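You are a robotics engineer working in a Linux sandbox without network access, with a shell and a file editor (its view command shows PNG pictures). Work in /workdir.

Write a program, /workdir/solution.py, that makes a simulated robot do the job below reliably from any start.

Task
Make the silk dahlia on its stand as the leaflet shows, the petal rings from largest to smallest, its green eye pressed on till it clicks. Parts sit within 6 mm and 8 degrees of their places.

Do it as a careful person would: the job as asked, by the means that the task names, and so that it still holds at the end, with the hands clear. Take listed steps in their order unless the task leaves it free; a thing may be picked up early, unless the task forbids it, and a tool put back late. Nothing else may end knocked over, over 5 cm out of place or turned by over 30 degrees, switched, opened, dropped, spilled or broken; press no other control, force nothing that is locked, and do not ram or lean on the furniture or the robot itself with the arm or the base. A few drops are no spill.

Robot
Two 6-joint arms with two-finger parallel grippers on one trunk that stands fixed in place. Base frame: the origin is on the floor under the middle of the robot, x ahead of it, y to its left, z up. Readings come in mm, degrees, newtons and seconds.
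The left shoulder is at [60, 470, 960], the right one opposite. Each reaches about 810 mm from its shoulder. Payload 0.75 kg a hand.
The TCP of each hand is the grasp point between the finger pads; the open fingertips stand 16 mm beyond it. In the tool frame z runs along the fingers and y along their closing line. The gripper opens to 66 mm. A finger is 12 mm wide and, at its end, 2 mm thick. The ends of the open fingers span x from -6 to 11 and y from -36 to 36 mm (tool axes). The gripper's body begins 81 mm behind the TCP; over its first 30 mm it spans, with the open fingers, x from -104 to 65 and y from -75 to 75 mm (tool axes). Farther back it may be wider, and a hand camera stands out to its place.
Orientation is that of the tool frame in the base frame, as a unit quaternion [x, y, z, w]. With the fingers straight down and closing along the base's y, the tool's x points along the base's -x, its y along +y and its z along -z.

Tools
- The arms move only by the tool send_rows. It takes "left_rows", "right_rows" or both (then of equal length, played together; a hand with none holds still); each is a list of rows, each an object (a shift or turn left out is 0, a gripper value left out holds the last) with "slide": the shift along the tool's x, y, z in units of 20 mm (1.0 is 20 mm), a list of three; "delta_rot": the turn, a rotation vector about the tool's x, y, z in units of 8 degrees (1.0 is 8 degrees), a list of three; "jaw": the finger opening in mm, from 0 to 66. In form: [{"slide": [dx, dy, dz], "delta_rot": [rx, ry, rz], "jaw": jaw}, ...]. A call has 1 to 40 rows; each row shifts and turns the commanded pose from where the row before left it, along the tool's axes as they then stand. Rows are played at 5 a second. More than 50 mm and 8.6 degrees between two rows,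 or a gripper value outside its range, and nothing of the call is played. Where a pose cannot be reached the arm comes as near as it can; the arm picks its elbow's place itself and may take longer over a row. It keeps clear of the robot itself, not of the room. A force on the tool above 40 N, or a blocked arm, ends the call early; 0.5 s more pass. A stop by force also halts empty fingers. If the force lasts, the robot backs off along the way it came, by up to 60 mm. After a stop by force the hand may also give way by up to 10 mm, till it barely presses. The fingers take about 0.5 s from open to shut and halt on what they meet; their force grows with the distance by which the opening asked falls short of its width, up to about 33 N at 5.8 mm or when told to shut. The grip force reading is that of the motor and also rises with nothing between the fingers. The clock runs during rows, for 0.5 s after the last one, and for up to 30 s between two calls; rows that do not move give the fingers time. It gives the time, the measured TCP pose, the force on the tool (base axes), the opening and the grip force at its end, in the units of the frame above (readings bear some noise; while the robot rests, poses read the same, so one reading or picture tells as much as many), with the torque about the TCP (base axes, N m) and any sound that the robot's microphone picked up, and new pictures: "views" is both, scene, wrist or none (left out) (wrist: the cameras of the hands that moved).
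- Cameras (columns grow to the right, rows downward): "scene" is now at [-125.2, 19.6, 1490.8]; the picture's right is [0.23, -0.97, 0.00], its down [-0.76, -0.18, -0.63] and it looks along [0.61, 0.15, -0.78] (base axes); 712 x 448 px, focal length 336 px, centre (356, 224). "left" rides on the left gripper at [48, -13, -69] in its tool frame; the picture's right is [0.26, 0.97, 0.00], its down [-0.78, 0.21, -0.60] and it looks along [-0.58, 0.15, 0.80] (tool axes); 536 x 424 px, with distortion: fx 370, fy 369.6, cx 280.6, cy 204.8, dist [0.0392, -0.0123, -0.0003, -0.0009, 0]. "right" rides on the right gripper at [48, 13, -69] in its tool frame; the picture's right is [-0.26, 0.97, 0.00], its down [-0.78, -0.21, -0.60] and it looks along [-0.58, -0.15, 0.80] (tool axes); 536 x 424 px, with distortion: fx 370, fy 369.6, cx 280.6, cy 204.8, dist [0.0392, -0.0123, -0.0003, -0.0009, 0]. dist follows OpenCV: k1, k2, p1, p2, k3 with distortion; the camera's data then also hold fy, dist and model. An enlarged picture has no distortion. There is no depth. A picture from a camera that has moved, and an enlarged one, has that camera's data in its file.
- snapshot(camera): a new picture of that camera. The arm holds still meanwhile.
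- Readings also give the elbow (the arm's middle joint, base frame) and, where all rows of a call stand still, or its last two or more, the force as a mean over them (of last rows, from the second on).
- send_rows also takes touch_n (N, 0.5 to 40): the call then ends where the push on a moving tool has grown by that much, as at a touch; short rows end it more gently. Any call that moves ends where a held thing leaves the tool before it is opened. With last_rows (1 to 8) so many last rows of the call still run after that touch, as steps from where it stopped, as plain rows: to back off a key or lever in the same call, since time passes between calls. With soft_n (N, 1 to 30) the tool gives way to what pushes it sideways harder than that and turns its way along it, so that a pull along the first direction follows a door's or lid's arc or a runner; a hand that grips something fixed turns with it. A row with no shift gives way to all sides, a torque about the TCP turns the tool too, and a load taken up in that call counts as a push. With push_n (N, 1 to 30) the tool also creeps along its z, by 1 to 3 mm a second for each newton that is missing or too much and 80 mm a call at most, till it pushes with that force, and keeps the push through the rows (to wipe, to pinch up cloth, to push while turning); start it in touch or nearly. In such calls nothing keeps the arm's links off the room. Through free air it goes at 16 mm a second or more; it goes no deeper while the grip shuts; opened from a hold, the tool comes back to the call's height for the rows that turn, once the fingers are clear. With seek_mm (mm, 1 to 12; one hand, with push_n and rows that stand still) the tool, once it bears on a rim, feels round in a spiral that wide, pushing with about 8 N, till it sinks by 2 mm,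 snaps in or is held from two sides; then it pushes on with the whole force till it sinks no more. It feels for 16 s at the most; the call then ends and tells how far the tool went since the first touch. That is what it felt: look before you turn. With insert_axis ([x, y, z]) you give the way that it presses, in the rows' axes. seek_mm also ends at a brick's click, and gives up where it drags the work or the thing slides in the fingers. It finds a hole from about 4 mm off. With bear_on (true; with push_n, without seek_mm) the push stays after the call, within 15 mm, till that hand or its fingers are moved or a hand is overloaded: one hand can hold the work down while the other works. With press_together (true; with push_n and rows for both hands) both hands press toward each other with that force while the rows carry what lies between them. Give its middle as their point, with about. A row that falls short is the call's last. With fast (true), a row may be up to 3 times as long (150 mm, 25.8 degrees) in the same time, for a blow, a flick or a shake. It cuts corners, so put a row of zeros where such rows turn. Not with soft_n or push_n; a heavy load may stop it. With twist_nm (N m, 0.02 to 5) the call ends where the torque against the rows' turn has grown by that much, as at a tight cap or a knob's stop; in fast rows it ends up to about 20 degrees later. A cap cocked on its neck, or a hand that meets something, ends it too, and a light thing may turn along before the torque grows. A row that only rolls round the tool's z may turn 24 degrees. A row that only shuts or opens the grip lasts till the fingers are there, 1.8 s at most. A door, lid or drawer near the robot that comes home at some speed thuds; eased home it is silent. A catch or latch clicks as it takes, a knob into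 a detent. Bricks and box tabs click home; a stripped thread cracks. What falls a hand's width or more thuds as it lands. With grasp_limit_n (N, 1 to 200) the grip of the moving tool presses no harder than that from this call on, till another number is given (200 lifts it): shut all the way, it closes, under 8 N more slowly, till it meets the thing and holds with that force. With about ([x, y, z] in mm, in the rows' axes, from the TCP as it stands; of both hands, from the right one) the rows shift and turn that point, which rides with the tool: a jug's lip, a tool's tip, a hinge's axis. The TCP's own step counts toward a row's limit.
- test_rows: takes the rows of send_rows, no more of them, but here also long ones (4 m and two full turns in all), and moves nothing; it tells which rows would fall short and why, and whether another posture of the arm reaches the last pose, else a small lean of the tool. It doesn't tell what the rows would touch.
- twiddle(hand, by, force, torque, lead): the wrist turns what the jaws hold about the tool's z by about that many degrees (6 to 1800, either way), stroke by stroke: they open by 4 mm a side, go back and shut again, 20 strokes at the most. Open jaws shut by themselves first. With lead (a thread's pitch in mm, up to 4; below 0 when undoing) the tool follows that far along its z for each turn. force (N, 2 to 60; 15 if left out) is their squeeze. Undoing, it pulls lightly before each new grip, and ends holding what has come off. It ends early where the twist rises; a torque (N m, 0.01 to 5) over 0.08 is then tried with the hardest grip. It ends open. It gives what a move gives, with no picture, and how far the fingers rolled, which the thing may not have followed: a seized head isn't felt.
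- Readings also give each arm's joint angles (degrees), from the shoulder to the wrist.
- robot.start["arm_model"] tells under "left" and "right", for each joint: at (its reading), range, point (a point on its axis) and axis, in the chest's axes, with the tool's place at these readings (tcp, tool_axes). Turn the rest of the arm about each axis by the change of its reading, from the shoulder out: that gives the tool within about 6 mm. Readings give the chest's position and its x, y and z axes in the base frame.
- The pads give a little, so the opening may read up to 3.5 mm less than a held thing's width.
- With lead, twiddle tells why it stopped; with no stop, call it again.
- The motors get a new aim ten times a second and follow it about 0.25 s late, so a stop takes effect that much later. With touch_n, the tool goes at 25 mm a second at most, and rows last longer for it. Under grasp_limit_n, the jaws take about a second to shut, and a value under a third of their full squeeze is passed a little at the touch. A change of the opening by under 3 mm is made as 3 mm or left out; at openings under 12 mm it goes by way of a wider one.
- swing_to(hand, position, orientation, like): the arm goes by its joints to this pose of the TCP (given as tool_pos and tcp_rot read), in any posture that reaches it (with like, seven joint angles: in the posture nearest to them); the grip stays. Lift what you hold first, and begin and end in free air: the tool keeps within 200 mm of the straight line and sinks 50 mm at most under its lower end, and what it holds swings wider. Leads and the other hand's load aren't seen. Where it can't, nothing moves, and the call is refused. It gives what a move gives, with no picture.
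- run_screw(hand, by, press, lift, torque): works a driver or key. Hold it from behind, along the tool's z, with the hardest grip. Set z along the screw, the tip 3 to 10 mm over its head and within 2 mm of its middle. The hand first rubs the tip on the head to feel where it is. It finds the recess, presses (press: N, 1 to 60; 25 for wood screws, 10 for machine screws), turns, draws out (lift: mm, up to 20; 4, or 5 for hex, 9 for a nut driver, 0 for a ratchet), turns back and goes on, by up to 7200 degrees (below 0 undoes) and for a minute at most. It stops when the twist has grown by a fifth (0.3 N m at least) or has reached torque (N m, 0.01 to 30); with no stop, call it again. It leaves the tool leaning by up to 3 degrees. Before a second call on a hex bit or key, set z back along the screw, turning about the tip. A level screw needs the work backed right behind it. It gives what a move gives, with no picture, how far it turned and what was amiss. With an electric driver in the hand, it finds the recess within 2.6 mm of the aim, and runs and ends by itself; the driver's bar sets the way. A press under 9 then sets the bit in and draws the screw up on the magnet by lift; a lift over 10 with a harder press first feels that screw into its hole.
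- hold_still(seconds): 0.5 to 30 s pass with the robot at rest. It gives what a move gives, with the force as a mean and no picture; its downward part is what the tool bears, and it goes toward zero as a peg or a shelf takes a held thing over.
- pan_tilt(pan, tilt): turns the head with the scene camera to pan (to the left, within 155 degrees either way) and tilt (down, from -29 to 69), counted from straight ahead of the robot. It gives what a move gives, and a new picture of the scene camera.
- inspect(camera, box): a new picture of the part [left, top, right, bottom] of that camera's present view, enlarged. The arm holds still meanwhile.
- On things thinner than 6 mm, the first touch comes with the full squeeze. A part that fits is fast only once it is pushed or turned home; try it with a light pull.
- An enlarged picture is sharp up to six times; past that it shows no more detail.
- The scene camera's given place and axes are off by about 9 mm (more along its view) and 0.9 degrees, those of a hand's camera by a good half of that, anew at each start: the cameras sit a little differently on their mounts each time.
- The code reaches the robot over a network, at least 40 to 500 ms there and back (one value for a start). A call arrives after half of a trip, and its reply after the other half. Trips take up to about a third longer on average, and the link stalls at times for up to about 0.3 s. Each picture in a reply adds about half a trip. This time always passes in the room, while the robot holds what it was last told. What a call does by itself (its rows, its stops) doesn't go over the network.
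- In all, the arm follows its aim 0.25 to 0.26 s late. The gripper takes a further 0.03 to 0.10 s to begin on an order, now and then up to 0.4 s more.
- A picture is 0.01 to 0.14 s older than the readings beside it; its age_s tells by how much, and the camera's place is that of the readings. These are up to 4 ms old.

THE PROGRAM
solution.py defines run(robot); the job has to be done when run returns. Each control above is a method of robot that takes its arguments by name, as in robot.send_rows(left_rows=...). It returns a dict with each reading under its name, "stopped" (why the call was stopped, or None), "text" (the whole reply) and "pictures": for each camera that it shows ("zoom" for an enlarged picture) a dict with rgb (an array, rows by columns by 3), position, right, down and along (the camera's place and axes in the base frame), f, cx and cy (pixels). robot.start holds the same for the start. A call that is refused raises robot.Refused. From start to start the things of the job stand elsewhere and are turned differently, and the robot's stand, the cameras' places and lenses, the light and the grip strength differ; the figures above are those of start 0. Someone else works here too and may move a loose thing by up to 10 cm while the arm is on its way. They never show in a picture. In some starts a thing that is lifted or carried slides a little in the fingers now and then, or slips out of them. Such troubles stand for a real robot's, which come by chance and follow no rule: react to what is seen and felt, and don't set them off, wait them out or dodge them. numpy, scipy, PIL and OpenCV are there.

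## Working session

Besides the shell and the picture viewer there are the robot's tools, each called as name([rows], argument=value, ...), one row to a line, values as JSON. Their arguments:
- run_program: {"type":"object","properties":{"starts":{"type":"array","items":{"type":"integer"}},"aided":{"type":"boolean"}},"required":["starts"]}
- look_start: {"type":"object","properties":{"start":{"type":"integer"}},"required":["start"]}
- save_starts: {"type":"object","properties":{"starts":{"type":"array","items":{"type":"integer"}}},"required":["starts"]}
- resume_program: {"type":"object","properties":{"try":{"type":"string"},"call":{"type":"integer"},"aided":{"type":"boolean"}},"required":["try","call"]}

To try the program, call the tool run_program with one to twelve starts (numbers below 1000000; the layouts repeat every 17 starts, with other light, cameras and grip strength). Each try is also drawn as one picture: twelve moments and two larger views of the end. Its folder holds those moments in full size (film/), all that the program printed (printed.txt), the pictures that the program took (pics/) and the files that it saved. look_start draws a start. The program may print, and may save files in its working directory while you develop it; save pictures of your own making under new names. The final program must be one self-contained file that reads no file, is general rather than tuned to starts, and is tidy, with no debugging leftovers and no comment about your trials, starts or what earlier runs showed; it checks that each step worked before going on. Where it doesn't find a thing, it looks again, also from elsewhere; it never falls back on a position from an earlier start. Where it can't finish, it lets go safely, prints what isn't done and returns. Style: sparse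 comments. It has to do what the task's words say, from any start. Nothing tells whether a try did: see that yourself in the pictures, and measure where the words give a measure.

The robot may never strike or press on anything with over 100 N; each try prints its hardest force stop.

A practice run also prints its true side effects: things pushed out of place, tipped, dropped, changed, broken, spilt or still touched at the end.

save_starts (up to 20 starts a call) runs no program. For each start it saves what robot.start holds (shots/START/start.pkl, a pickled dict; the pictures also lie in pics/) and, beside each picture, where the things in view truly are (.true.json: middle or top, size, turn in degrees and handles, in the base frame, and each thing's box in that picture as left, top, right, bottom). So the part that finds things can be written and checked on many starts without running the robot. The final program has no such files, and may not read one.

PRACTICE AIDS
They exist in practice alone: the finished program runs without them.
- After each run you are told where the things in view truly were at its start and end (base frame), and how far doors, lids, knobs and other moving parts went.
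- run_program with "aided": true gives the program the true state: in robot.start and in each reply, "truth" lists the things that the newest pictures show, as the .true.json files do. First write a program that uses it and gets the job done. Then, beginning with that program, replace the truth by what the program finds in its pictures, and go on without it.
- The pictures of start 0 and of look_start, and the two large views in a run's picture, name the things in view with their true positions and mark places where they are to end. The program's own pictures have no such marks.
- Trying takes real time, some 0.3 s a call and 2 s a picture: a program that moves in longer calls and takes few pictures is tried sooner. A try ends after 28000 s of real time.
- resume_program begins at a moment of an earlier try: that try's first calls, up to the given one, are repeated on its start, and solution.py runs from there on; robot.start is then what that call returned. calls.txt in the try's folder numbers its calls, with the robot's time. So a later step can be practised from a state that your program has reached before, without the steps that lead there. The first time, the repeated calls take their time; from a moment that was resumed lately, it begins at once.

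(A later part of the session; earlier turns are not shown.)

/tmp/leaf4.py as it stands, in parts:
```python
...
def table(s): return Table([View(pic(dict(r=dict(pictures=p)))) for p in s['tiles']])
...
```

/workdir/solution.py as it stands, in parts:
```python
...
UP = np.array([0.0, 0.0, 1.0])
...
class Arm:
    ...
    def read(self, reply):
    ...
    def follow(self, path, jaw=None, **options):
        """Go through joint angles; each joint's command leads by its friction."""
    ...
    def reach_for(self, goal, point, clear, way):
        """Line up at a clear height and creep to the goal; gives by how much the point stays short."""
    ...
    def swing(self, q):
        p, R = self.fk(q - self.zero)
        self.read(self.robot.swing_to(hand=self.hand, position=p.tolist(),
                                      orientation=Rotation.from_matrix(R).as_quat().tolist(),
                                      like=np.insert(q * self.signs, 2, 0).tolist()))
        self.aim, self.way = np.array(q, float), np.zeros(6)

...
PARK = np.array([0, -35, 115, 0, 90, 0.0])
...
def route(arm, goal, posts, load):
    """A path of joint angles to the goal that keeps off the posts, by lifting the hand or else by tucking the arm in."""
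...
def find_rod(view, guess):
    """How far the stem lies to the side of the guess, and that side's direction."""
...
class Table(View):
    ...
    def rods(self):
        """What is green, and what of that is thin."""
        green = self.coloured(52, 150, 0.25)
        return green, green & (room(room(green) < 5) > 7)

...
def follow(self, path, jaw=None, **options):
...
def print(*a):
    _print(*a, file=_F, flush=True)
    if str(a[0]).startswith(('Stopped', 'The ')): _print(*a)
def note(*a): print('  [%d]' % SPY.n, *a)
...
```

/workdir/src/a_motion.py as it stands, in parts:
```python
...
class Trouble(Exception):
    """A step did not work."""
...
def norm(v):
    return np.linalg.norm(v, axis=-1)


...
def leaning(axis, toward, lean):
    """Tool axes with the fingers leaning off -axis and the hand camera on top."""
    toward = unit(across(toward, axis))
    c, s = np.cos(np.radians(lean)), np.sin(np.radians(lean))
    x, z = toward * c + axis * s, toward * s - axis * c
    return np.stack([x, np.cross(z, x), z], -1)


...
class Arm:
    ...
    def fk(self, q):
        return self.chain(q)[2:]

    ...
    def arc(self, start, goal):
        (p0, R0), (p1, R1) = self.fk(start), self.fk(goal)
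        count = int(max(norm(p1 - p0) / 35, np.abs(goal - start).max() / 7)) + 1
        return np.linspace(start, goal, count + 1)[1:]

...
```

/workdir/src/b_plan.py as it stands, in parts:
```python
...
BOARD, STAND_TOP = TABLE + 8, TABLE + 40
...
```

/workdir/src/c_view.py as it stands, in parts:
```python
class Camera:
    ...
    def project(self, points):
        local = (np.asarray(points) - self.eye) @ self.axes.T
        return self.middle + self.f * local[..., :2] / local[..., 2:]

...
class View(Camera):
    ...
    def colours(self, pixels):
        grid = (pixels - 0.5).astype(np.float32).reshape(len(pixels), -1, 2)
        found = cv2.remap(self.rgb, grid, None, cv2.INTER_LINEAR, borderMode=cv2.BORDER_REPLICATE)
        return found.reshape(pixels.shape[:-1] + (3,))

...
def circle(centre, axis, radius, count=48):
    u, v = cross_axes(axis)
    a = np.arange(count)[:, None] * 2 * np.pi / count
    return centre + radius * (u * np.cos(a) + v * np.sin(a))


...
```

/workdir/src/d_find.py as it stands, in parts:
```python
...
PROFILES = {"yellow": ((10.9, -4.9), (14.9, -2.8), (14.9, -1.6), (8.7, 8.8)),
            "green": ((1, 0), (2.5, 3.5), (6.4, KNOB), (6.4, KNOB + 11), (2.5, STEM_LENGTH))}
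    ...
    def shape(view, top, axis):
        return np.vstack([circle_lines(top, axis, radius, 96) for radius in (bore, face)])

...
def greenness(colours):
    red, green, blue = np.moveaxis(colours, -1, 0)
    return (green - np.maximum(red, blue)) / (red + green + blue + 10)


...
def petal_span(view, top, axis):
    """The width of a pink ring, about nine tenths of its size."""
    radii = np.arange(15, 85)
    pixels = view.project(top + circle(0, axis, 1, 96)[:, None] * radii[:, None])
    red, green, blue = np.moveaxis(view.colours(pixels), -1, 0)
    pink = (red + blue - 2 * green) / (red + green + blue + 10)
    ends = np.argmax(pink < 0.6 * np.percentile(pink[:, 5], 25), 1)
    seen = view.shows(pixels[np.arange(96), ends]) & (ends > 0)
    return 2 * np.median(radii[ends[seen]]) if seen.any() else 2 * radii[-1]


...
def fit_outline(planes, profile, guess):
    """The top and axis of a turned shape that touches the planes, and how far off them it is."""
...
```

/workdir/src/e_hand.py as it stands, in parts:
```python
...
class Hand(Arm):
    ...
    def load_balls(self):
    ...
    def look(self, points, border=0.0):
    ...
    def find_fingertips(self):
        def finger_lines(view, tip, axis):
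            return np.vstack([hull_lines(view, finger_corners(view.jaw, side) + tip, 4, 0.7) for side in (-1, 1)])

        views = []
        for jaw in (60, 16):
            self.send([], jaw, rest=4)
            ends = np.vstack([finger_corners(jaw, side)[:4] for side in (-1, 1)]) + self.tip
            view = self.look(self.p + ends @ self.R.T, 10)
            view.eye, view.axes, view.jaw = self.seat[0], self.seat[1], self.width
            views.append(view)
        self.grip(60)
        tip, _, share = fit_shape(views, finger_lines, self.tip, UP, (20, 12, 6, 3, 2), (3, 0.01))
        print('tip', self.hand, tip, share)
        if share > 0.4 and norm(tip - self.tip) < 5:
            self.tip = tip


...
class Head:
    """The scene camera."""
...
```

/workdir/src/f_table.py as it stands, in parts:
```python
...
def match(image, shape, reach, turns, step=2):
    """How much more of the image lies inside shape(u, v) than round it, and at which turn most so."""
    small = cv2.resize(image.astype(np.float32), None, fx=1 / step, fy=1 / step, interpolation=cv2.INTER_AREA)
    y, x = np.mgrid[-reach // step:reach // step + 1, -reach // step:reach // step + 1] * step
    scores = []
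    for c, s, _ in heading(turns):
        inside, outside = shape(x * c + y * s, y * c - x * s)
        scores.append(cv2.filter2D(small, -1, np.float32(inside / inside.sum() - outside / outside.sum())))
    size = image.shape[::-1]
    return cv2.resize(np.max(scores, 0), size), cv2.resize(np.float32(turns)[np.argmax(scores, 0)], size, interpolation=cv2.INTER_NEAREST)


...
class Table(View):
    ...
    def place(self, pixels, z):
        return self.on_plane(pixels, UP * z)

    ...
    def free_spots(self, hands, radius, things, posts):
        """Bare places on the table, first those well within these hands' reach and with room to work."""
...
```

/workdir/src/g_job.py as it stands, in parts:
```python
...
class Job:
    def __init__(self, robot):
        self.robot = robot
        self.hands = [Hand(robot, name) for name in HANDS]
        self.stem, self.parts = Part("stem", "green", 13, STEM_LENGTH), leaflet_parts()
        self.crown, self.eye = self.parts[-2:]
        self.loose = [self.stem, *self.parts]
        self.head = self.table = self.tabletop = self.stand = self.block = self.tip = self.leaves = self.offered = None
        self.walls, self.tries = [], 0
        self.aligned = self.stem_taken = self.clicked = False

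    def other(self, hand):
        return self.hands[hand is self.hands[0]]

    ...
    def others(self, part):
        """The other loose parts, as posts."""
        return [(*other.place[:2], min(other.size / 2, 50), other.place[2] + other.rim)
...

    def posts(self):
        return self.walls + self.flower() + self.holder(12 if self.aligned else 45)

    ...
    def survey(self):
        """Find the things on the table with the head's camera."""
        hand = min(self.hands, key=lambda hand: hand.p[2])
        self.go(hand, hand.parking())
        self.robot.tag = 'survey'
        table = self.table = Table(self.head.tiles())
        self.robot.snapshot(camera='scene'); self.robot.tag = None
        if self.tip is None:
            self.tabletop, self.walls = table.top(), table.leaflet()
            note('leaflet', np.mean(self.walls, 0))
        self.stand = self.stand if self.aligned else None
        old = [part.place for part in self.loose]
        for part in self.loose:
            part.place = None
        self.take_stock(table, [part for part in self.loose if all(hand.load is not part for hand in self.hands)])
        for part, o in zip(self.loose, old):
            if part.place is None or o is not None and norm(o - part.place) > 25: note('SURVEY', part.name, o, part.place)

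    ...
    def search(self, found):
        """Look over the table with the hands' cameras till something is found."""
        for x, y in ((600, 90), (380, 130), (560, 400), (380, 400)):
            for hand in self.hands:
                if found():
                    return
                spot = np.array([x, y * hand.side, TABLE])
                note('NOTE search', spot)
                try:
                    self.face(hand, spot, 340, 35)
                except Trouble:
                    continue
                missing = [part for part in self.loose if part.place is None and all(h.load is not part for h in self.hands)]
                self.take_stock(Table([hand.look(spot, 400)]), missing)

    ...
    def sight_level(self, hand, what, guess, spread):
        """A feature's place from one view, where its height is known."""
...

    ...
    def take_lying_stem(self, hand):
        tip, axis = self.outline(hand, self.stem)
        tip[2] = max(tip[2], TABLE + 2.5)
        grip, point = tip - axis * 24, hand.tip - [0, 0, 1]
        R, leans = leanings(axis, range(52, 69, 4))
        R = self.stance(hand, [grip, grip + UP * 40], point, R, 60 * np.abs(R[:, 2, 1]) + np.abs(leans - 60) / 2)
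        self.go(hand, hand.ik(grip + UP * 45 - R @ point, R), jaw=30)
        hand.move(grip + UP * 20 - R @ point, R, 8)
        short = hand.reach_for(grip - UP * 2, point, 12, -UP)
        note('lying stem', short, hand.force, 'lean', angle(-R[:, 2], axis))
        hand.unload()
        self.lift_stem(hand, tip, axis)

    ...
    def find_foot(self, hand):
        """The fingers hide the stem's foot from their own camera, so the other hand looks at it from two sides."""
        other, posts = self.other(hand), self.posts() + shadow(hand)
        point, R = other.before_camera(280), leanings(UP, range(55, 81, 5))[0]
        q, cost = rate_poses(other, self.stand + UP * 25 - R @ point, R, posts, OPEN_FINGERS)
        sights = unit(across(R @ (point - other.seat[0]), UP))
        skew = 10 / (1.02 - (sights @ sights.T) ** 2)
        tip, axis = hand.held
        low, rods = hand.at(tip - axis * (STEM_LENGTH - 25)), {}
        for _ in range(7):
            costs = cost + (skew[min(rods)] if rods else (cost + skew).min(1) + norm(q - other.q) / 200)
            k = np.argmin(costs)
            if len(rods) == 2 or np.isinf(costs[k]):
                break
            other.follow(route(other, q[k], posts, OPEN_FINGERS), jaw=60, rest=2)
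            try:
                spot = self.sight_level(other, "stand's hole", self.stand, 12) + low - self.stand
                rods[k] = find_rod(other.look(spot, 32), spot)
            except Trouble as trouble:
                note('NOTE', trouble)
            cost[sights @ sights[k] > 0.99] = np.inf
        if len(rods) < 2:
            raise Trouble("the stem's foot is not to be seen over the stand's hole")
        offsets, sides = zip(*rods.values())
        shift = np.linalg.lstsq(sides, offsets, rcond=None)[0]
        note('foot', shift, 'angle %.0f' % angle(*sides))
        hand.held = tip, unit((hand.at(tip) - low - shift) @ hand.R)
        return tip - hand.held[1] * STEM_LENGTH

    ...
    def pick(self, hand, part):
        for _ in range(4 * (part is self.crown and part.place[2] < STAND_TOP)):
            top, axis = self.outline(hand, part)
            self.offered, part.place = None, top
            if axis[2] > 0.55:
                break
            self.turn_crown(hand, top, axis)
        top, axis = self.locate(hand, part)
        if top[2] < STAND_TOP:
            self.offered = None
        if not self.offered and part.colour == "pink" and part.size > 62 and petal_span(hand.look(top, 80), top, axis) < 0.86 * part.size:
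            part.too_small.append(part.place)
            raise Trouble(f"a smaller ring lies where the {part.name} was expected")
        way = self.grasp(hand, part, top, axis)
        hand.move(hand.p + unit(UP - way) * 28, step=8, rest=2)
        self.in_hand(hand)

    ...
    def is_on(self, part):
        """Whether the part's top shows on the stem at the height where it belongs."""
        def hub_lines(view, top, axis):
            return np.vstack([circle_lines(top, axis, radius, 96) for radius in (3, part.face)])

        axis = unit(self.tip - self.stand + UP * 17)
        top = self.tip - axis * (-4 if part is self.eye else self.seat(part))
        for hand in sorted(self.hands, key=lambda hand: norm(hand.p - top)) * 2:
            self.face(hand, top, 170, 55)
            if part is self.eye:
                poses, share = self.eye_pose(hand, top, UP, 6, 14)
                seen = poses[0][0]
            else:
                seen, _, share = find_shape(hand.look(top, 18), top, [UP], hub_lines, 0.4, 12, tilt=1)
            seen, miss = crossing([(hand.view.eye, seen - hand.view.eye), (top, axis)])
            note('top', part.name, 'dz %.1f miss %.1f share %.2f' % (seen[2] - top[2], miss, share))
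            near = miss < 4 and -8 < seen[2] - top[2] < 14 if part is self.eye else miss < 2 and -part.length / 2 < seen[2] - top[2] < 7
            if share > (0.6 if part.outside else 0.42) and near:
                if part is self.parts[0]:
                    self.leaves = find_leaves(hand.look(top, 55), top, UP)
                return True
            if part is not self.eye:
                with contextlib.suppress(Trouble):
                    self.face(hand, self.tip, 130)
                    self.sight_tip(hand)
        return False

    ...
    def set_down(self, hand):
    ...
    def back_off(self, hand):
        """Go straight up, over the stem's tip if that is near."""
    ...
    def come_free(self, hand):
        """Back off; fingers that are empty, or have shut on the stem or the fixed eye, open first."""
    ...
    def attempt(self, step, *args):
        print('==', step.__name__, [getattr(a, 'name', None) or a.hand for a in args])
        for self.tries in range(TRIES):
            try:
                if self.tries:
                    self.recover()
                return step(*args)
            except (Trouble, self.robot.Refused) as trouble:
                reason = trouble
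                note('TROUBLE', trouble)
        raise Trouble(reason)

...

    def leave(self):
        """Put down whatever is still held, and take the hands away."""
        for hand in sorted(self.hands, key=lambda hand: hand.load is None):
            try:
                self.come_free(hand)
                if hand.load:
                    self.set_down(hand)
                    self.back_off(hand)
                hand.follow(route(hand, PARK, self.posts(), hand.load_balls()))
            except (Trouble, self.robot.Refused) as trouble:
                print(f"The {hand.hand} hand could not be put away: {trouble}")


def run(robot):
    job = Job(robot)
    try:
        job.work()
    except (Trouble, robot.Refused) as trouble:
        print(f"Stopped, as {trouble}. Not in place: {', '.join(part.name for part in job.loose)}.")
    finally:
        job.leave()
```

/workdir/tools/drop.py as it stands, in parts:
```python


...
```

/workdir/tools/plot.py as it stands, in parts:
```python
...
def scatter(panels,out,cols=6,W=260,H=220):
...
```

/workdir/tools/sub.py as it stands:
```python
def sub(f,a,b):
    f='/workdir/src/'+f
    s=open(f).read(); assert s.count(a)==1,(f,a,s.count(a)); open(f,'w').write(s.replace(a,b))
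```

```bash
cd /workdir && python3 - <<'E'
import sys; sys.path.insert(0,'tools')
from sub import sub
sub('d_find.py',"return 2 * np.median(radii[ends[seen]]) if","return 2 * np.percentile(radii[ends[seen]], 65) if")
sub('d_find.py','"""The width of a pink ring, about nine tenths of its size."""','"""The width of a pink ring; the gaps between its petals make it some 8 mm less than its size."""')
sub('g_job.py',"""        if not self.offered and part.colour == "pink" and part.size > 62 and petal_span(hand.look(top, 80), top, axis) < 0.86 * part.size:
            part.too_small.append(part.place)
            raise Trouble(f"a smaller ring lies where the {part.name} was expected")
""","""        if not self.offered and part.colour == "pink" and part.size > 62:
            if petal_span(hand.look(top, 80), top + 0.7 * part.rim * axis, axis) < part.size - 15:
                part.too_small.append(part.place)
                raise Trouble(f"a smaller ring lies where the {part.name} was expected")
""")
E
for d in runs/0[2-6][0-9]_start*; do [ -f $d/notes.txt ] && awk -v d=$(basename $d) '/^==/{h=$3" "$4" "$5" "$2} /STOP.*(left|slip|leav)/{print d, h}' $d/notes.txt; done | cut -c1-80 | paste - - ; ls -d runs/0[2-6][0-9]_start* | wc -l; grep -h "STOP" runs/0[45]*/notes.txt | sed 's/.*STOP//; s/[0-9]\+/N/g' | sort | uniq -c | sort -rn | head
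```

```text
042_start34 ['124 mm ring'] put_on	043_start62 ['124 mm ring'] put_on
043_start62 ['110 mm ring'] put_on	044_start78 ['96 mm ring'] put_on
044_start86 ['eye']   put_on	045_start70 ['110 mm ring'] put_on
046_start91 ['stamen crown']  put_on	047_start95 ['stamen crown']  try_pick
049_start107 []   set_stem	050_start111 ['stamen crown']  put_on
050_start116 ['82 mm ring'] put_on	050_start116 ['82 mm ring'] put_on
050_start116 ['82 mm ring'] put_on	050_start116 ['82 mm ring'] put_on
050_start116 ['82 mm ring'] put_on	050_start116 ['82 mm ring'] put_on
050_start116 ['82 mm ring'] put_on	050_start116 ['82 mm ring'] put_on
050_start116 ['82 mm ring'] put_on	051_start110 ['96 mm ring'] put_on
051_start118 ['124 mm ring'] put_on	060_start128 ['stamen crown']  put_on
148
      9  stopped in row N (left hand): the force on the tool passed its limit at N N (the readings are from after the stop); the commanded pose is now the measured one
      8  stopped in row N (left hand): the held thing left the tool; the commanded pose is now the measured one
      4  stopped in row N (right hand): the held thing left the tool; the commanded pose is now the measured one
      1  stopped in row N (right hand): the arm was blocked; the commanded pose is now the measured one
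      1  stopped in row N (right hand): the arm was blocked (hand on something outside); the commanded pose is now the measured one
```

```bash
cd /workdir && python3 - <<'E'
import sys; sys.path.insert(0,'tools')
from sub import sub
sub('g_job.py',"""        self.robot.tag = 'survey'
""","""        self.robot.tag = 'survey'  # dev
""")
sub('g_job.py',"self.robot.snapshot(camera='scene'); self.robot.tag = None\n","self.robot.snapshot(camera='scene'); self.robot.tag = None  # dev\n")
sub('g_job.py',"            note('leaflet', np.mean(self.walls, 0))\n","")
sub('g_job.py',"        old = [part.place for part in self.loose]\n","        old = [part.place for part in self.loose]  # dev\n")
sub('g_job.py',"        for part, o in zip(self.loose, old):\n","        for part, o in zip(self.loose, old):  # dev\n")
sub('g_job.py',"""            try:
                spot = self.sight_level(other, "stand's hole", self.stand, 12) + low - self.stand
                rods[k] = find_rod(other.look(spot, 32), spot)
            except Trouble as trouble:
                note('NOTE', trouble)
""","""            with contextlib.suppress(Trouble):
                spot = self.sight_level(other, "stand's hole", self.stand, 12) + low - self.stand
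                rods[k] = find_rod(other.look(spot, 32), spot)
""")
sub('g_job.py',"""        short = hand.reach_for(grip - UP * 2, point, 12, -UP)
        note('lying stem', short, hand.force,""","""        hand.reach_for(grip - UP * 2, point, 12, -UP)
        note('lying stem', hand.at(point) - grip, hand.force,""")
sub('g_job.py',"""        print('==', step.__name__, [getattr(a, 'name', None) or a.hand for a in args])
""","""        print('==', step.__name__, [getattr(a, 'name', None) or a.hand for a in args])  # dev
""")
sub('e_hand.py',"print('tip', self.hand, tip, share)\n","print('tip', self.hand, tip, share)  # dev\n")
sub('g_job.py',"""            except (Trouble, self.robot.Refused) as trouble:
                reason = trouble
                note('TROUBLE', trouble)
""","""            except self.setbacks as trouble:
                reason = trouble
                note('TROUBLE', trouble if isinstance(trouble, Trouble) else _tb.format_exc())
""")
sub('g_job.py',"""        self.robot = robot
        self.hands =""","""        self.robot = robot
        self.setbacks = Trouble, robot.Refused, ValueError, cv2.error  # the last two from a fit to a useless picture
        self.hands =""")
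sub('g_job.py',"""        for hand in self.hands:
            hand.swing(PARK)
        self.head = Head(self.robot)
        self.survey()
""","""        for hand in self.hands:
            with contextlib.suppress(self.robot.Refused):
                hand.swing(PARK)
        self.head = Head(self.robot)
        self.attempt(self.survey)
""")
sub('g_job.py',"""    def leave(self):
        \"\"\"Put down whatever is still held, and take the hands away.\"\"\"
        for hand in sorted(self.hands, key=lambda hand: hand.load is None):
            try:
                self.come_free(hand)
                if hand.load:
                    self.set_down(hand)
                    self.back_off(hand)
                hand.follow(route(hand, PARK, self.posts(), hand.load_balls()))
            except (Trouble, self.robot.Refused) as trouble:
                print(f"The {hand.hand} hand could not be put away: {trouble}")
""","""    def put_away(self, hand):
        \"\"\"Put down what the hand still holds, and take it away.\"\"\"
        for _ in range(4):
            with contextlib.suppress(*self.setbacks):
                self.come_free(hand)
                if hand.load:
                    self.set_down(hand)
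                    self.back_off(hand)
                return hand.follow(route(hand, PARK, self.posts(), hand.load_balls()))
        print(f"The {hand.hand} hand could not be put away.")
""")
sub('g_job.py',"""    except (Trouble, robot.Refused) as trouble:
        print(f"Stopped""","""    except job.setbacks as trouble:
        print(f"Stopped""")
sub('g_job.py',"""        job.leave()""","""        for hand in sorted(job.hands, key=lambda hand: hand.load is None):
            job.put_away(hand)""")
E
cat > final.sh <<'E'
#!/bin/bash
# final build: no dev lines
cd /workdir; cat src/[a-y]_*.py | grep -v -E '^\s*(if .*: )?note\(|# dev$' > solution.py; python3 -m py_compile solution.py && grep -n -E "note|print\(" solution.py; wc solution.py
E
chmod +x final.sh; ./final.sh; python3 -m pyflakes solution.py 2>&1 | head; python3 - <<'E'
import ast,re
src=open('/workdir/solution.py').read(); t=ast.parse(src)
names=[n.name for n in ast.walk(t) if isinstance(n,(ast.FunctionDef,ast.ClassDef))]+[x.id for n in t.body if isinstance(n,ast.Assign) for x in ast.walk(n.targets[0]) if isinstance(x,ast.Name)]
print([n for n in set(names) if len(re.findall(r'\b'+n+r'\b',src))<2])
for f in ast.walk(t):
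    if isinstance(f,ast.FunctionDef):
        st={x.id for x in ast.walk(f) if isinstance(x,ast.Name) and isinstance(x.ctx,ast.Store)}|{a.arg for a in f.args.args}
        ld={x.id for x in ast.walk(f) if isinstance(x,ast.Name) and isinstance(x.ctx,ast.Load)}
        if st-ld-{'_','self'}: print(f.name,st-ld-{'_','self'})
at={x.attr for x in ast.walk(t) if isinstance(x,ast.Attribute) and isinstance(x.ctx,ast.Store)}-{x.attr for x in ast.walk(t) if isinstance(x,ast.Attribute) and isinstance(x.ctx,ast.Load)}
print(at, max(map(len,src.splitlines())), sum(len(l)>130 for l in src.splitlines()))
E
```

```text
1941:        print(f"The {hand.hand} hand could not be put away.")
1949:        print(f"Stopped, as {trouble}. Not in place: {', '.join(part.name for part in job.loose)}.")
 1952 12409 97845 solution.py
python3.13: No module named pyflakes
[]
hole_lines {'view'}
rim_lines {'view'}
arc {'R1', 'R0'}
shape {'view'}
press_on {'part'}
finger_lines {'axis'}
hub_lines {'view'}
set() 138 8
```

```bash
cd /workdir && awk 'length>125{print FILENAME":"FNR": "$0}' solution.py | cut -c13-
```

```text
69:     return np.array([leaning(axis, toward, lean) for lean in leans for toward in circle(0, axis, 1, 72)]), np.repeat(leans, 72)
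321: OPEN_FINGERS = np.array([(0, 0, 8, 8), *((0, s * y, z, r) for s in (-1, 1) for y, z, r in ((32, 8, 9), (38, -15, 14)))], float)
513:             marks.append((view, lines.mean(1)[good] - top, (pixels + normals * offset[:, None])[good], normals[good], len(good)))
726:     green = greenness(view.colours(view.project(guess + side * offsets[:, None] + UP * np.arange(-10, 11)[:, None, None])).mean(0))
860:         """Add a sighting of a resting point and fit the joints' offsets and the camera's seat; gives its place and scatter."""
985:     return cv2.resize(np.max(scores, 0), size), cv2.resize(np.float32(turns)[np.argmax(scores, 0)], size, interpolation=cv2.INTER_NEAREST)
1040:         """Posts along the leaflet, which leans back by 30 degrees; found by its outline and the line over its last pictures."""
1133:         misfit = np.array([[width - 0.965 * ring.size for _, width, _ in pinks] for ring in rings]).reshape(len(rings), len(pinks))
1134:         refused = [[sum(norm(self.project(place) - pixel) < 25 for place in ring.too_small) for pixel, _, _ in pinks] for ring in rings]
1140:         return {part: [np.r_[self.place(pixel, BOARD + (part.length + part.rim) * 0.6)[:2], BOARD + part.length] for pixel in found[part]]
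1382:         top, axis, off = fit_outline(np.vstack(planes), PROFILES[part.colour], part.place) if len(planes) > 1 else (0, 0, np.inf)
1685:         return covered > 2.8 - self.tries / 2 and (reached < 10 + self.tries / 2 if part is self.eye else reached > 5.3 - self.tries / 2)
1798:             near = miss < 4 and -8 < seen[2] - top[2] < 14 if part is self.eye else miss < 2 and -part.length / 2 < seen[2] - top[2] < 7
1858:         for rank, spot in enumerate(self.table.free_spots(hands, max(part.size, part.length) / 2, self.others(part), self.posts())):
```

```bash
cd /workdir && python3 - <<'E'
import sys; sys.path.insert(0,'tools')
from sub import sub
sub('a_motion.py',"""    return np.array([leaning(axis, toward, lean) for lean in leans for toward in circle(0, axis, 1, 72)]), np.repeat(leans, 72)
""","""    sides = circle(0, axis, 1, 72)
    return np.array([leaning(axis, toward, lean) for lean in leans for toward in sides]), np.repeat(leans, len(sides))
""")
sub('a_motion.py',"""        (p0, R0), (p1, R1) = self.fk(start), self.fk(goal)
        count = int(max(norm(p1 - p0) / 35,""","""        count = int(max(norm(self.fk(goal)[0] - self.fk(start)[0]) / 35,""")
sub('b_plan.py',"""OPEN_FINGERS = np.array([(0, 0, 8, 8), *((0, s * y, z, r) for s in (-1, 1) for y, z, r in ((32, 8, 9), (38, -15, 14)))], float)""",
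"""OPEN_FINGERS = np.array([(0, 0, 8, 8), (0, -32, 8, 9), (0, 32, 8, 9), (0, -38, -15, 14), (0, 38, -15, 14)], float)""")
sub('c_view.py',"""            marks.append((view, lines.mean(1)[good] - top, (pixels + normals * offset[:, None])[good], normals[good], len(good)))
""","""            found = pixels + normals * offset[:, None]
            marks.append((view, lines.mean(1)[good] - top, found[good], normals[good], len(good)))
""")
sub('d_find.py',"""    green = greenness(view.colours(view.project(guess + side * offsets[:, None] + UP * np.arange(-10, 11)[:, None, None])).mean(0))
""","""    strip = guess + side * offsets[:, None] + UP * np.arange(-10, 11)[:, None, None]
    green = greenness(view.colours(view.project(strip)).mean(0))
""")
sub('e_hand.py',"Add a sighting of a resting point and fit the joints' offsets and the camera's seat; gives its place and scatter.","Fit the joints' offsets and the camera's seat to all sightings of one point; gives its place and scatter.")
sub('f_table.py',"""    size = image.shape[::-1]
    return cv2.resize(np.max(scores, 0), size), cv2.resize(np.float32(turns)[np.argmax(scores, 0)], size, interpolation=cv2.INTER_NEAREST)
""","""    size, best = image.shape[::-1], np.float32(turns)[np.argmax(scores, 0)]
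    return cv2.resize(np.max(scores, 0), size), cv2.resize(best, size, interpolation=cv2.INTER_NEAREST)
""")
sub('f_table.py',"Posts along the leaflet, which leans back by 30 degrees; found by its outline and the line over its last pictures.","Posts along the leaflet, which leans back by 30 degrees; found by its edges and its lowest rule.")
sub('f_table.py',"""        misfit = np.array([[width - 0.965 * ring.size for _, width, _ in pinks] for ring in rings]).reshape(len(rings), len(pinks))
        refused = [[sum(norm(self.project(place) - pixel) < 25 for place in ring.too_small) for pixel, _, _ in pinks] for ring in rings]
""","""        misfit = np.array([width for _, width, _ in pinks]) - 0.965 * np.array([ring.size for ring in rings])[:, None]
        refused = [[sum(norm(self.project(place) - pixel) < 25 for place in ring.too_small) for pixel, _, _ in pinks]
                   for ring in rings]
""")
sub('f_table.py',"""        return {part: [np.r_[self.place(pixel, BOARD + (part.length + part.rim) * 0.6)[:2], BOARD + part.length] for pixel in found[part]]
                for part in parts}
""","""        return {part: [np.r_[self.place(pixel, BOARD + (part.length + part.rim) * 0.6)[:2], BOARD + part.length]
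                       for pixel in found[part]] for part in parts}
""")
sub('g_job.py',"""        top, axis, off = fit_outline(np.vstack(planes), PROFILES[part.colour], part.place) if len(planes) > 1 else (0, 0, np.inf)
        note('outline', len(planes), top, axis, 'off %.2f' % off)
        if off > 0.4 + part.length / 100:
            part.ruled_out.append(part.place)
            raise Trouble(f"the {part.name} is not where it was seen")
        return top, axis
""","""        if len(planes) > 1:
            top, axis, off = fit_outline(np.vstack(planes), PROFILES[part.colour], part.place)
            note('outline', len(planes), top, axis, 'off %.2f' % off)
            if off < 0.4 + part.length / 100:
                return top, axis
        part.ruled_out.append(part.place)
        raise Trouble(f"the {part.name} is not where it was seen")
""")
sub('g_job.py',"""        return covered > 2.8 - self.tries / 2 and (reached < 10 + self.tries / 2 if part is self.eye else reached > 5.3 - self.tries / 2)
""","""        leeway = self.tries / 2
        return covered > 2.8 - leeway and (reached < 10 + leeway if part is self.eye else reached > 5.3 - leeway)
""")
sub('g_job.py',"""            near = miss < 4 and -8 < seen[2] - top[2] < 14 if part is self.eye else miss < 2 and -part.length / 2 < seen[2] - top[2] < 7
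            if share > (0.6 if part.outside else 0.42) and near:
""","""            aside, low, high = (4, -8, 14) if part is self.eye else (2, -part.length / 2, 7)
            if share > (0.6 if part.outside else 0.42) and miss < aside and low < seen[2] - top[2] < high:
""")
sub('g_job.py',"""        for rank, spot in enumerate(self.table.free_spots(hands, max(part.size, part.length) / 2, self.others(part), self.posts())):
""","""        spots = self.table.free_spots(hands, max(part.size, part.length) / 2, self.others(part), self.posts())
        for rank, spot in enumerate(spots):
""")
E
./final.sh; python3 -c "
import numpy as np
print((np.array([]) - 0.965*np.array([1,2])[:,None]).shape, (np.array([1.,2]) - 0.965*np.array([])[:,None]).shape)"
```

```text
1947:        print(f"The {hand.hand} hand could not be put away.")
1955:        print(f"Stopped, as {trouble}. Not in place: {', '.join(part.name for part in job.loose)}.")
 1958 12396 97894 solution.py
(2, 0) (0, 2)
```

run_program(starts=[147,148,149,150,151,152,153,154])

```text
start 147: the program ran to its end; ended at 1697 s after 844 calls; force stops 0; side effects: none; picture: runs/063_start147/film.png
truly, at the start (base frame, mm): flower stand middle [474.0, 111.0, 760.0], turned 25.0 degrees; dahlia stem middle [555.0, -268.0, 837.0], turned -87.0 degrees; dahlia leaf collar middle [510.0, -153.0, 757.0], turned -87.0 degrees; dahlia leaf collar middle [592.0, -116.0, 757.0], turned -81.0 degrees; dahlia calyx middle [449.0, -154.0, 754.0], turned -98.0 degrees; petal ring middle [602.0, 438.0, 754.0], turned 14.0 degrees; petal ring middle [392.0, 307.0, 758.0], turned 163.0 degrees; petal ring middle [443.0, 448.0, 760.0], turned 51.0 degrees; petal ring middle [538.0, 287.0, 761.0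], turned 74.0 degrees; petal ring middle [316.0, -93.0, 762.0], turned 150.0 degrees; petal ring middle [364.0, -217.0, 760.0], turned 142.0 degrees; stamen crown middle [507.0, -266.0, 755.0], turned -44.0 degrees; flower eye middle [592.0, -307.0, 755.0], turned -112.0 degrees; dahlia parts board middle [464.0, 335.0, 747.0], turned -96.0 degrees; dahlia trimmings board middle [464.0, -195.0, 757.0], turned -87.0 degrees; dahlia leaflet middle [777.0, 100.0, 873.0], turned -92.0 degrees
truly, at the end (base frame, mm): flower stand middle [474.0, 111.0, 760.0], turned 25.0 degrees; dahlia leaf collar middle [475.0, 112.0, 829.0], turned -17.0 degrees; dahlia leaf collar middle [475.0, 112.0, 811.0], turned -22.0 degrees; petal ring middle [476.0, 113.0, 856.0], turned -9.0 degrees; petal ring middle [476.0, 113.0, 869.0], turned 56.0 degrees; petal ring middle [476.0, 113.0, 881.0], turned -76.0 degrees; petal ring middle [477.0, 113.0, 891.0], turned -89.0 degrees; petal ring middle [477.0, 113.0, 900.0], turned 53.0 degrees; petal ring middle [477.0, 113.0, 907.0], turned -51.0 degrees; stamen crown middle [477.0, 113.0, 911.0], turned 65.0 degrees; flower eye middle [477.0, 113.0, 921.0], turned -128.0 degrees; dahlia parts board middle [464.0, 335.0, 747.0], turned -96.0 degrees

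start 148: the program ran to its end; ended at 1803 s after 1072 calls; force stops 0; side effects: none; picture: runs/063_start148/film.png
truly, at the start (base frame, mm): flower stand middle [487.0, 68.0, 760.0], turned -36.0 degrees; dahlia stem middle [552.0, -358.0, 837.0], turned -90.0 degrees; dahlia leaf collar middle [488.0, -148.0, 751.0], turned 107.0 degrees; dahlia leaf collar middle [578.0, -180.0, 757.0], turned 85.0 degrees; dahlia calyx middle [711.0, -326.0, 746.0], turned 99.0 degrees; petal ring middle [584.0, 381.0, 754.0], turned -26.0 degrees; petal ring middle [334.0, 172.0, 758.0], turned -12.0 degrees; petal ring middle [384.0, 416.0, 759.0], turned -46.0 degrees; petal ring middle [550.0, 214.0, 761.0], turned -90.0 degrees; petal ring middle [393.0, -197.0, 762.0], turned 75.0 degrees; petal ring middle [387.0, -375.0, 760.0], turned -161.0 degrees; stamen crown middle [558.0, -399.0, 755.0], turned 32.0 degrees; flower eye middle [502.0, -339.0, 755.0], turned -42.0 degrees; dahlia trimmings board middle [465.0, -280.0, 757.0], turned -90.0 degrees; dahlia parts board middle [465.0, 290.0, 747.0], turned -90.0 degrees
truly, at the end (base frame, mm): flower stand middle [436.0, 29.0, 760.0], turned -37.0 degrees; dahlia leaf collar middle [437.0, 28.0, 811.0], turned 116.0 degrees; petal ring middle [438.0, 27.0, 856.0], turned -51.0 degrees; petal ring middle [438.0, 27.0, 869.0], turned 39.0 degrees; petal ring middle [438.0, 27.0, 881.0], turned 83.0 degrees; petal ring middle [438.0, 27.0, 891.0], turned -135.0 degrees; petal ring middle [438.0, 27.0, 900.0], turned 174.0 degrees; petal ring middle [439.0, 27.0, 907.0], turned 50.0 degrees; stamen crown middle [439.0, 27.0, 911.0], turned -30.0 degrees; flower eye middle [439.0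, 27.0, 921.0], turned 100.0 degrees; dahlia parts board middle [466.0, 290.0, 747.0], turned -90.0 degrees; dahlia trimmings board middle [465.0, -280.0, 757.0], turned -90.0 degrees

start 149: the program ran to its end; ended at 1134 s after 733 calls; force stops 0; side effects: none; picture: runs/063_start149/film.png
truly, at the start (base frame, mm): flower stand middle [378.0, 20.0, 760.0], turned -20.0 degrees; dahlia stem middle [502.0, -308.0, 837.0], turned -90.0 degrees; dahlia leaf collar middle [463.0, -190.0, 757.0], turned -90.0 degrees; dahlia leaf collar middle [579.0, -160.0, 751.0], turned 91.0 degrees; dahlia calyx middle [255.0, -353.0, 749.0], turned -8.0 degrees; petal ring middle [530.0, 422.0, 754.0], turned 68.0 degrees; petal ring middle [381.0, 241.0, 758.0], turned -79.0 degrees; petal ring middle [364.0, 373.0, 760.0], turned 115.0 degrees; petal ring middle [516.0, 252.0, 761.0], turned -79.0 degrees; petal ring middle [295.0, -112.0, 762.0], turned 135.0 degrees; petal ring middle [296.0, -227.0, 760.0], turned 45.0 degrees; stamen crown middle [536.0, -264.0, 755.0], turned 96.0 degrees; flower eye middle [310.0, -297.0, 755.0], turned 57.0 degrees; dahlia trimmings board middle [415.0, -230.0, 757.0], turned -90.0 degrees; dahlia parts board middle [419.0, 311.0, 747.0], turned -79.0 degrees
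truly, at the end (base frame, mm): flower stand middle [378.0, 20.0, 760.0], turned -20.0 degrees; dahlia leaf collar middle [378.0, 20.0, 811.0], turned -61.0 degrees; dahlia leaf collar middle [379.0, 20.0, 829.0], turned 119.0 degrees; petal ring middle [379.0, 20.0, 856.0], turned -10.0 degrees; petal ring middle [379.0, 20.0, 869.0], turned 167.0 degrees; petal ring middle [380.0, 20.0, 881.0], turned -12.0 degrees; petal ring middle [380.0, 20.0, 891.0], turned -126.0 degrees; petal ring middle [380.0, 20.0, 900.0], turned -27.0 degrees; petal ring middle [381.0, 20.0, 907.0], turned 168.0 degrees; stamen crown middle [381.0, 20.0, 911.0], turned 168.0 degrees; flower eye middle [381.0, 20.0, 921.0], turned -169.0 degrees; dahlia parts board middle [419.0, 311.0, 747.0], turned -79.0 degrees

start 150: the program ran to its end; ended at 1183 s after 739 calls; force stops 0; side effects: none; picture: runs/063_start150/film.png
truly, at the start (base frame, mm): flower stand middle [392.0, 73.0, 760.0], turned 16.0 degrees; dahlia stem middle [552.0, -258.0, 837.0], turned -90.0 degrees; dahlia leaf collar middle [327.0, -309.0, 749.0], turned -4.0 degrees; dahlia leaf collar middle [593.0, -151.0, 757.0], turned 114.0 degrees; dahlia calyx middle [497.0, -93.0, 754.0], turned -120.0 degrees; petal ring middle [599.0, 510.0, 754.0], turned -91.0 degrees; petal ring middle [384.0, 259.0, 754.0], turned -108.0 degrees; petal ring middle [335.0, 464.0, 760.0], turned -133.0 degrees; petal ring middle [581.0, 309.0, 761.0], turned 169.0 degrees; petal ring middle [303.0, -124.0, 756.0], turned 54.0 degrees; petal ring middle [360.0, -225.0, 760.0], turned -90.0 degrees; stamen crown middle [459.0, -305.0, 752.0], turned -174.0 degrees; flower eye middle [600.0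, -277.0, 755.0], turned 94.0 degrees; dahlia trimmings board middle [465.0, -180.0, 757.0], turned -90.0 degrees; dahlia parts board middle [474.0, 396.0, 747.0], turned -86.0 degrees
truly, at the end (base frame, mm): flower stand middle [392.0, 74.0, 760.0], turned 16.0 degrees; dahlia leaf collar middle [393.0, 74.0, 829.0], turned 164.0 degrees; dahlia leaf collar middle [393.0, 74.0, 811.0], turned 164.0 degrees; petal ring middle [394.0, 73.0, 856.0], turned -125.0 degrees; petal ring middle [395.0, 73.0, 869.0], turned -176.0 degrees; petal ring middle [394.0, 73.0, 881.0], turned 107.0 degrees; petal ring middle [395.0, 73.0, 891.0], turned 163.0 degrees; petal ring middle [395.0, 73.0, 900.0], turned -112.0 degrees; petal ring middle [395.0, 73.0, 907.0], turned 93.0 degrees; stamen crown middle [395.0, 73.0, 911.0], turned 2.0 degrees; flower eye middle [395.0, 73.0, 921.0], turned 68.0 degrees; dahlia parts board middle [474.0, 396.0, 747.0], turned -86.0 degrees

start 151: the program ran to its end; ended at 1123 s after 740 calls; force stops 0; side effects: none; picture: runs/063_start151/film.png
truly, at the start (base frame, mm): flower stand middle [380.0, 71.0, 760.0], turned 163.0 degrees; dahlia stem middle [562.0, -280.0, 837.0], turned -89.0 degrees; dahlia leaf collar middle [522.0, -162.0, 757.0], turned -89.0 degrees; dahlia leaf collar middle [589.0, -162.0, 757.0], turned -89.0 degrees; dahlia calyx middle [438.0, -98.0, 754.0], turned 44.0 degrees; petal ring middle [510.0, 406.0, 754.0], turned -5.0 degrees; petal ring middle [347.0, 308.0, 758.0], turned -96.0 degrees; petal ring middle [307.0, 464.0, 760.0], turned 43.0 degrees; petal ring middle [517.0, 267.0, 758.0], turned -109.0 degrees; petal ring middle [355.0, -89.0, 762.0],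 turned 89.0 degrees; petal ring middle [384.0, -311.0, 760.0], turned 25.0 degrees; stamen crown middle [487.0, -279.0, 755.0], turned 152.0 degrees; flower eye middle [388.0, -243.0, 755.0], turned -38.0 degrees; dahlia parts board middle [443.0, 397.0, 747.0], turned -90.0 degrees; dahlia trimmings board middle [474.0, -203.0, 757.0], turned -89.0 degrees; dahlia leaflet middle [775.0, 166.0, 873.0], turned -92.0 degrees
truly, at the end (base frame, mm): flower stand middle [380.0, 71.0, 760.0], turned 163.0 degrees; dahlia leaf collar middle [380.0, 69.0, 811.0], turned -20.0 degrees; dahlia leaf collar middle [380.0, 69.0, 829.0], turned -16.0 degrees; petal ring middle [379.0, 68.0, 856.0], turned 90.0 degrees; petal ring middle [380.0, 68.0, 869.0], turned -41.0 degrees; petal ring middle [379.0, 69.0, 881.0], turned 63.0 degrees; petal ring middle [379.0, 68.0, 891.0], turned 52.0 degrees; petal ring middle [379.0, 67.0, 900.0], turned 2.0 degrees; petal ring middle [379.0, 68.0, 907.0], turned -120.0 degrees; stamen crown middle [379.0, 67.0, 911.0], turned -40.0 degrees; flower eye middle [379.0, 67.0, 921.0], turned 151.0 degrees; dahlia parts board middle [443.0, 397.0, 747.0], turned -90.0 degrees

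start 152: the program ran to its end; ended at 1463 s after 789 calls; force stops 0; side effects: none; picture: runs/063_start152/film.png
truly, at the start (base frame, mm): flower stand middle [483.0, -13.0, 760.0], turned -55.0 degrees; dahlia stem middle [552.0, -308.0, 837.0], turned -90.0 degrees; dahlia leaf collar middle [513.0, -190.0, 757.0], turned -90.0 degrees; dahlia leaf collar middle [596.0, -194.0, 757.0], turned -74.0 degrees; dahlia calyx middle [445.0, -150.0, 754.0], turned -90.0 degrees; petal ring middle [517.0, 416.0, 754.0], turned -6.0 degrees; petal ring middle [339.0, 277.0, 758.0], turned 142.0 degrees; petal ring middle [350.0, 424.0, 760.0], turned -20.0 degrees; petal ring middle [531.0, 216.0, 761.0], turned -93.0 degrees; petal ring middle [324.0, -200.0, 762.0], turned -97.0 degrees; petal ring middle [372.0, -347.0, 760.0], turned 133.0 degrees; stamen crown middle [585.0, -360.0, 750.0], turned 158.0 degrees; flower eye middle [447.0, -336.0, 755.0], turned -54.0 degrees; dahlia trimmings board middle [465.0, -230.0, 757.0], turned -90.0 degrees; dahlia parts board middle [472.0, 336.0, 747.0], turned -96.0 degrees
truly, at the end (base frame, mm): flower stand middle [483.0, -13.0, 760.0], turned -55.0 degrees; dahlia leaf collar middle [482.0, -13.0, 811.0], turned -9.0 degrees; dahlia leaf collar middle [482.0, -12.0, 829.0], turned -8.0 degrees; dahlia calyx middle [529.0, -476.0, 746.0], turned -135.0 degrees; petal ring middle [504.0, 61.0, 768.0], turned 113.0 degrees; petal ring middle [339.0, 277.0, 758.0], turned 142.0 degrees; petal ring middle [350.0, 424.0, 760.0], turned -20.0 degrees; petal ring middle [531.0, 216.0, 761.0], turned -93.0 degrees; petal ring middle [324.0, -200.0, 762.0], turned -97.0 degrees; petal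 ring middle [372.0, -347.0, 760.0], turned 133.0 degrees; stamen crown middle [585.0, -360.0, 750.0], turned 158.0 degrees; flower eye middle [447.0, -336.0, 755.0], turned -54.0 degrees; dahlia parts board middle [472.0, 336.0, 747.0], turned -96.0 degrees
Stopped, as a smaller ring lies where the 124 mm ring was expected. Not in place: 124 mm ring, 110 mm ring, 96 mm ring, 82 mm ring, 62 mm ring, 48 mm ring, stamen crown, eye.

start 153: the program ran to its end; ended at 1221 s after 799 calls; force stops 0; side effects: none; picture: runs/063_start153/film.png
truly, at the start (base frame, mm): flower stand middle [484.0, -75.0, 760.0], turned 155.0 degrees; dahlia stem middle [652.0, -358.0, 837.0], turned -90.0 degrees; dahlia leaf collar middle [613.0, -240.0, 757.0], turned -90.0 degrees; dahlia leaf collar middle [710.0, -249.0, 757.0], turned 178.0 degrees; dahlia calyx middle [520.0, -244.0, 754.0], turned -176.0 degrees; petal ring middle [636.0, 403.0, 751.0], turned 94.0 degrees; petal ring middle [502.0, 157.0, 757.0], turned 125.0 degrees; petal ring middle [457.0, 392.0, 760.0], turned 159.0 degrees; petal ring middle [661.0, 165.0, 761.0], turned 29.0 degrees; petal ring middle [436.0, -332.0, 762.0], turned -141.0 degrees; petal ring middle [714.0, -317.0, 760.0], turned 15.0 degrees; stamen crown middle [552.0, -406.0, 752.0], turned 108.0 degrees; flower eye middle [502.0, -316.0, 755.0], turned -178.0 degrees; dahlia trimmings board middle [565.0, -280.0, 757.0], turned -90.0 degrees; dahlia parts board middle [567.0, 278.0, 747.0], turned -93.0 degrees
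truly, at the end (base frame, mm): flower stand middle [484.0, -75.0, 760.0], turned 155.0 degrees; dahlia leaf collar middle [483.0, -76.0, 829.0], turned -34.0 degrees; dahlia leaf collar middle [483.0, -76.0, 811.0], turned 146.0 degrees; petal ring middle [482.0, -76.0, 856.0], turned -34.0 degrees; petal ring middle [482.0, -76.0, 869.0], turned 167.0 degrees; petal ring middle [482.0, -76.0, 881.0], turned -40.0 degrees; petal ring middle [482.0, -77.0, 891.0], turned -71.0 degrees; petal ring middle [481.0, -77.0, 900.0], turned 139.0 degrees; petal ring middle [481.0, -77.0, 907.0], turned 99.0 degrees; stamen crown middle [481.0, -77.0, 911.0], turned -22.0 degrees; flower eye middle [481.0, -77.0, 921.0], turned 18.0 degrees

start 154: the program ran to its end; ended at 1612 s after 927 calls; force stops 0; side effects: none; picture: runs/063_start154/film.png
truly, at the start (base frame, mm): flower stand middle [397.0, -22.0, 760.0], turned 150.0 degrees; dahlia stem middle [570.0, -413.0, 837.0], turned -90.0 degrees; dahlia leaf collar middle [532.0, -295.0, 757.0], turned -90.0 degrees; dahlia leaf collar middle [599.0, -295.0, 757.0], turned -90.0 degrees; dahlia calyx middle [464.0, -254.0, 754.0], turned -90.0 degrees; petal ring middle [564.0, 324.0, 754.0], turned -108.0 degrees; petal ring middle [366.0, 146.0, 758.0], turned -164.0 degrees; petal ring middle [299.0, 351.0, 757.0], turned -160.0 degrees; petal ring middle [561.0, 175.0, 761.0], turned -135.0 degrees; petal ring middle [349.0, -265.0, 762.0], turned 27.0 degrees; petal ring middle [418.0, -447.0, 760.0], turned 105.0 degrees; stamen crown middle [523.0, -434.0, 755.0], turned 156.0 degrees; flower eye middle [593.0, -478.0, 747.0], turned -56.0 degrees; dahlia trimmings board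 middle [483.0, -334.0, 757.0], turned -90.0 degrees; dahlia parts board middle [452.0, 232.0, 747.0], turned -93.0 degrees
truly, at the end (base frame, mm): flower stand middle [345.0, -107.0, 760.0], turned 148.0 degrees; dahlia leaf collar middle [344.0, -108.0, 811.0], turned 141.0 degrees; dahlia leaf collar middle [344.0, -108.0, 829.0], turned -34.0 degrees; petal ring middle [344.0, -108.0, 856.0], turned -59.0 degrees; petal ring middle [344.0, -109.0, 869.0], turned 70.0 degrees; petal ring middle [343.0, -109.0, 881.0], turned -56.0 degrees; petal ring middle [343.0, -109.0, 891.0], turned -130.0 degrees; petal ring middle [343.0, -109.0, 900.0], turned 2.0 degrees; petal ring middle [343.0, -109.0, 907.0], turned -121.0 degrees; stamen crown middle [343.0, -109.0, 911.0], turned 2.0 degrees; flower eye middle [343.0, -109.0, 921.0], turned 59.0 degrees; dahlia trimmings board middle [483.0, -334.0, 757.0], turned -90.0 degrees
```

View /workdir/runs/063_start152/film.png

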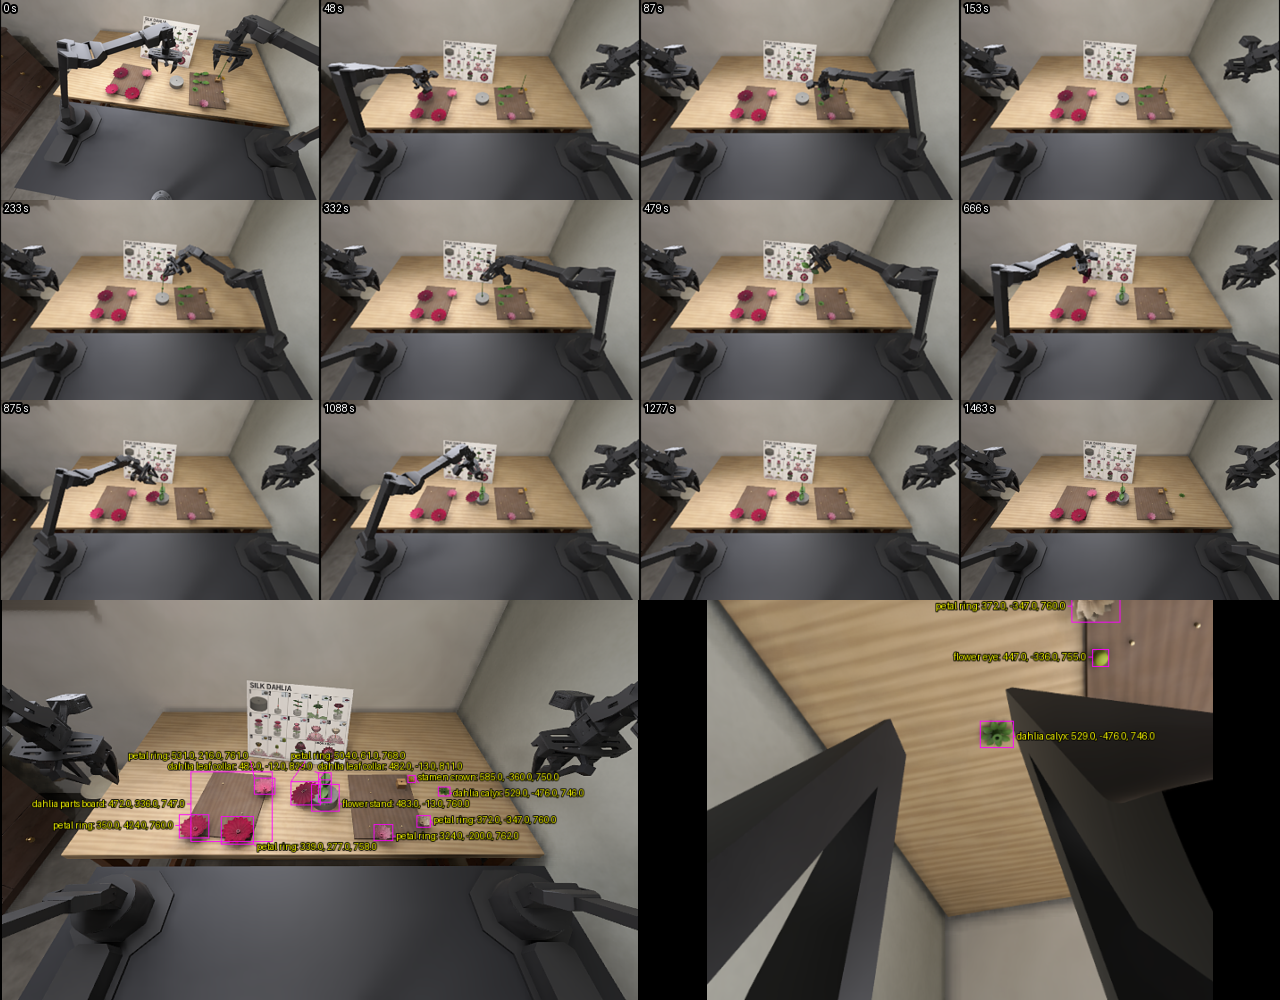

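```bash
cd /workdir; cut -c1-110 runs/063_start152/calls.txt | awk 'NF>4' | head; ls runs/063_start152/pics | wc -l; sed -n 330,480p runs/063_start152/calls.txt | awk '{printf "%s%s ", $1, substr($4,1,1)}'
```

```text
698
330s 331i 332s 333s 334s 335s 336s 337s 338s 339s 340s 341s 342s 343s 344s 345s 346s 347s 348i 349s 350s 351s 352i 353s 354s 355s 356i 357s 358i 359i 360s 361i 362i 363i 364s 365s 366i 367s 368s 369s 370s 371s 372s 373s 374s 375i 376s 377i 378s 379s 380s 381s 382s 383s 384s 385s 386s 387s 388i 389i 390i 391i 392i 393i 394s 395i 396s 397i 398s 399s 400i 401s 402i 403s 404s 405i 406s 407i 408s 409s 410i 411s 412i 413s 414s 415i 416s 417i 418i 419s 420i 421i 422i 423s 424s 425s 426s 427s 428s 429s 430s 431i 432i 433i 434i 435i 436i 437s 438s 439i 440i 441s 442i 443i 444s 445i 446i 447i 448s 449s 450i 451s 452s 453s 454s 455s 456s 457s 458s 459s 460i 461s 462i 463s 464s 465s 466s 467s 468s 469s 470s 471s 472s 473s 474i 475i 476i 477i 478i 479i 480s 
```

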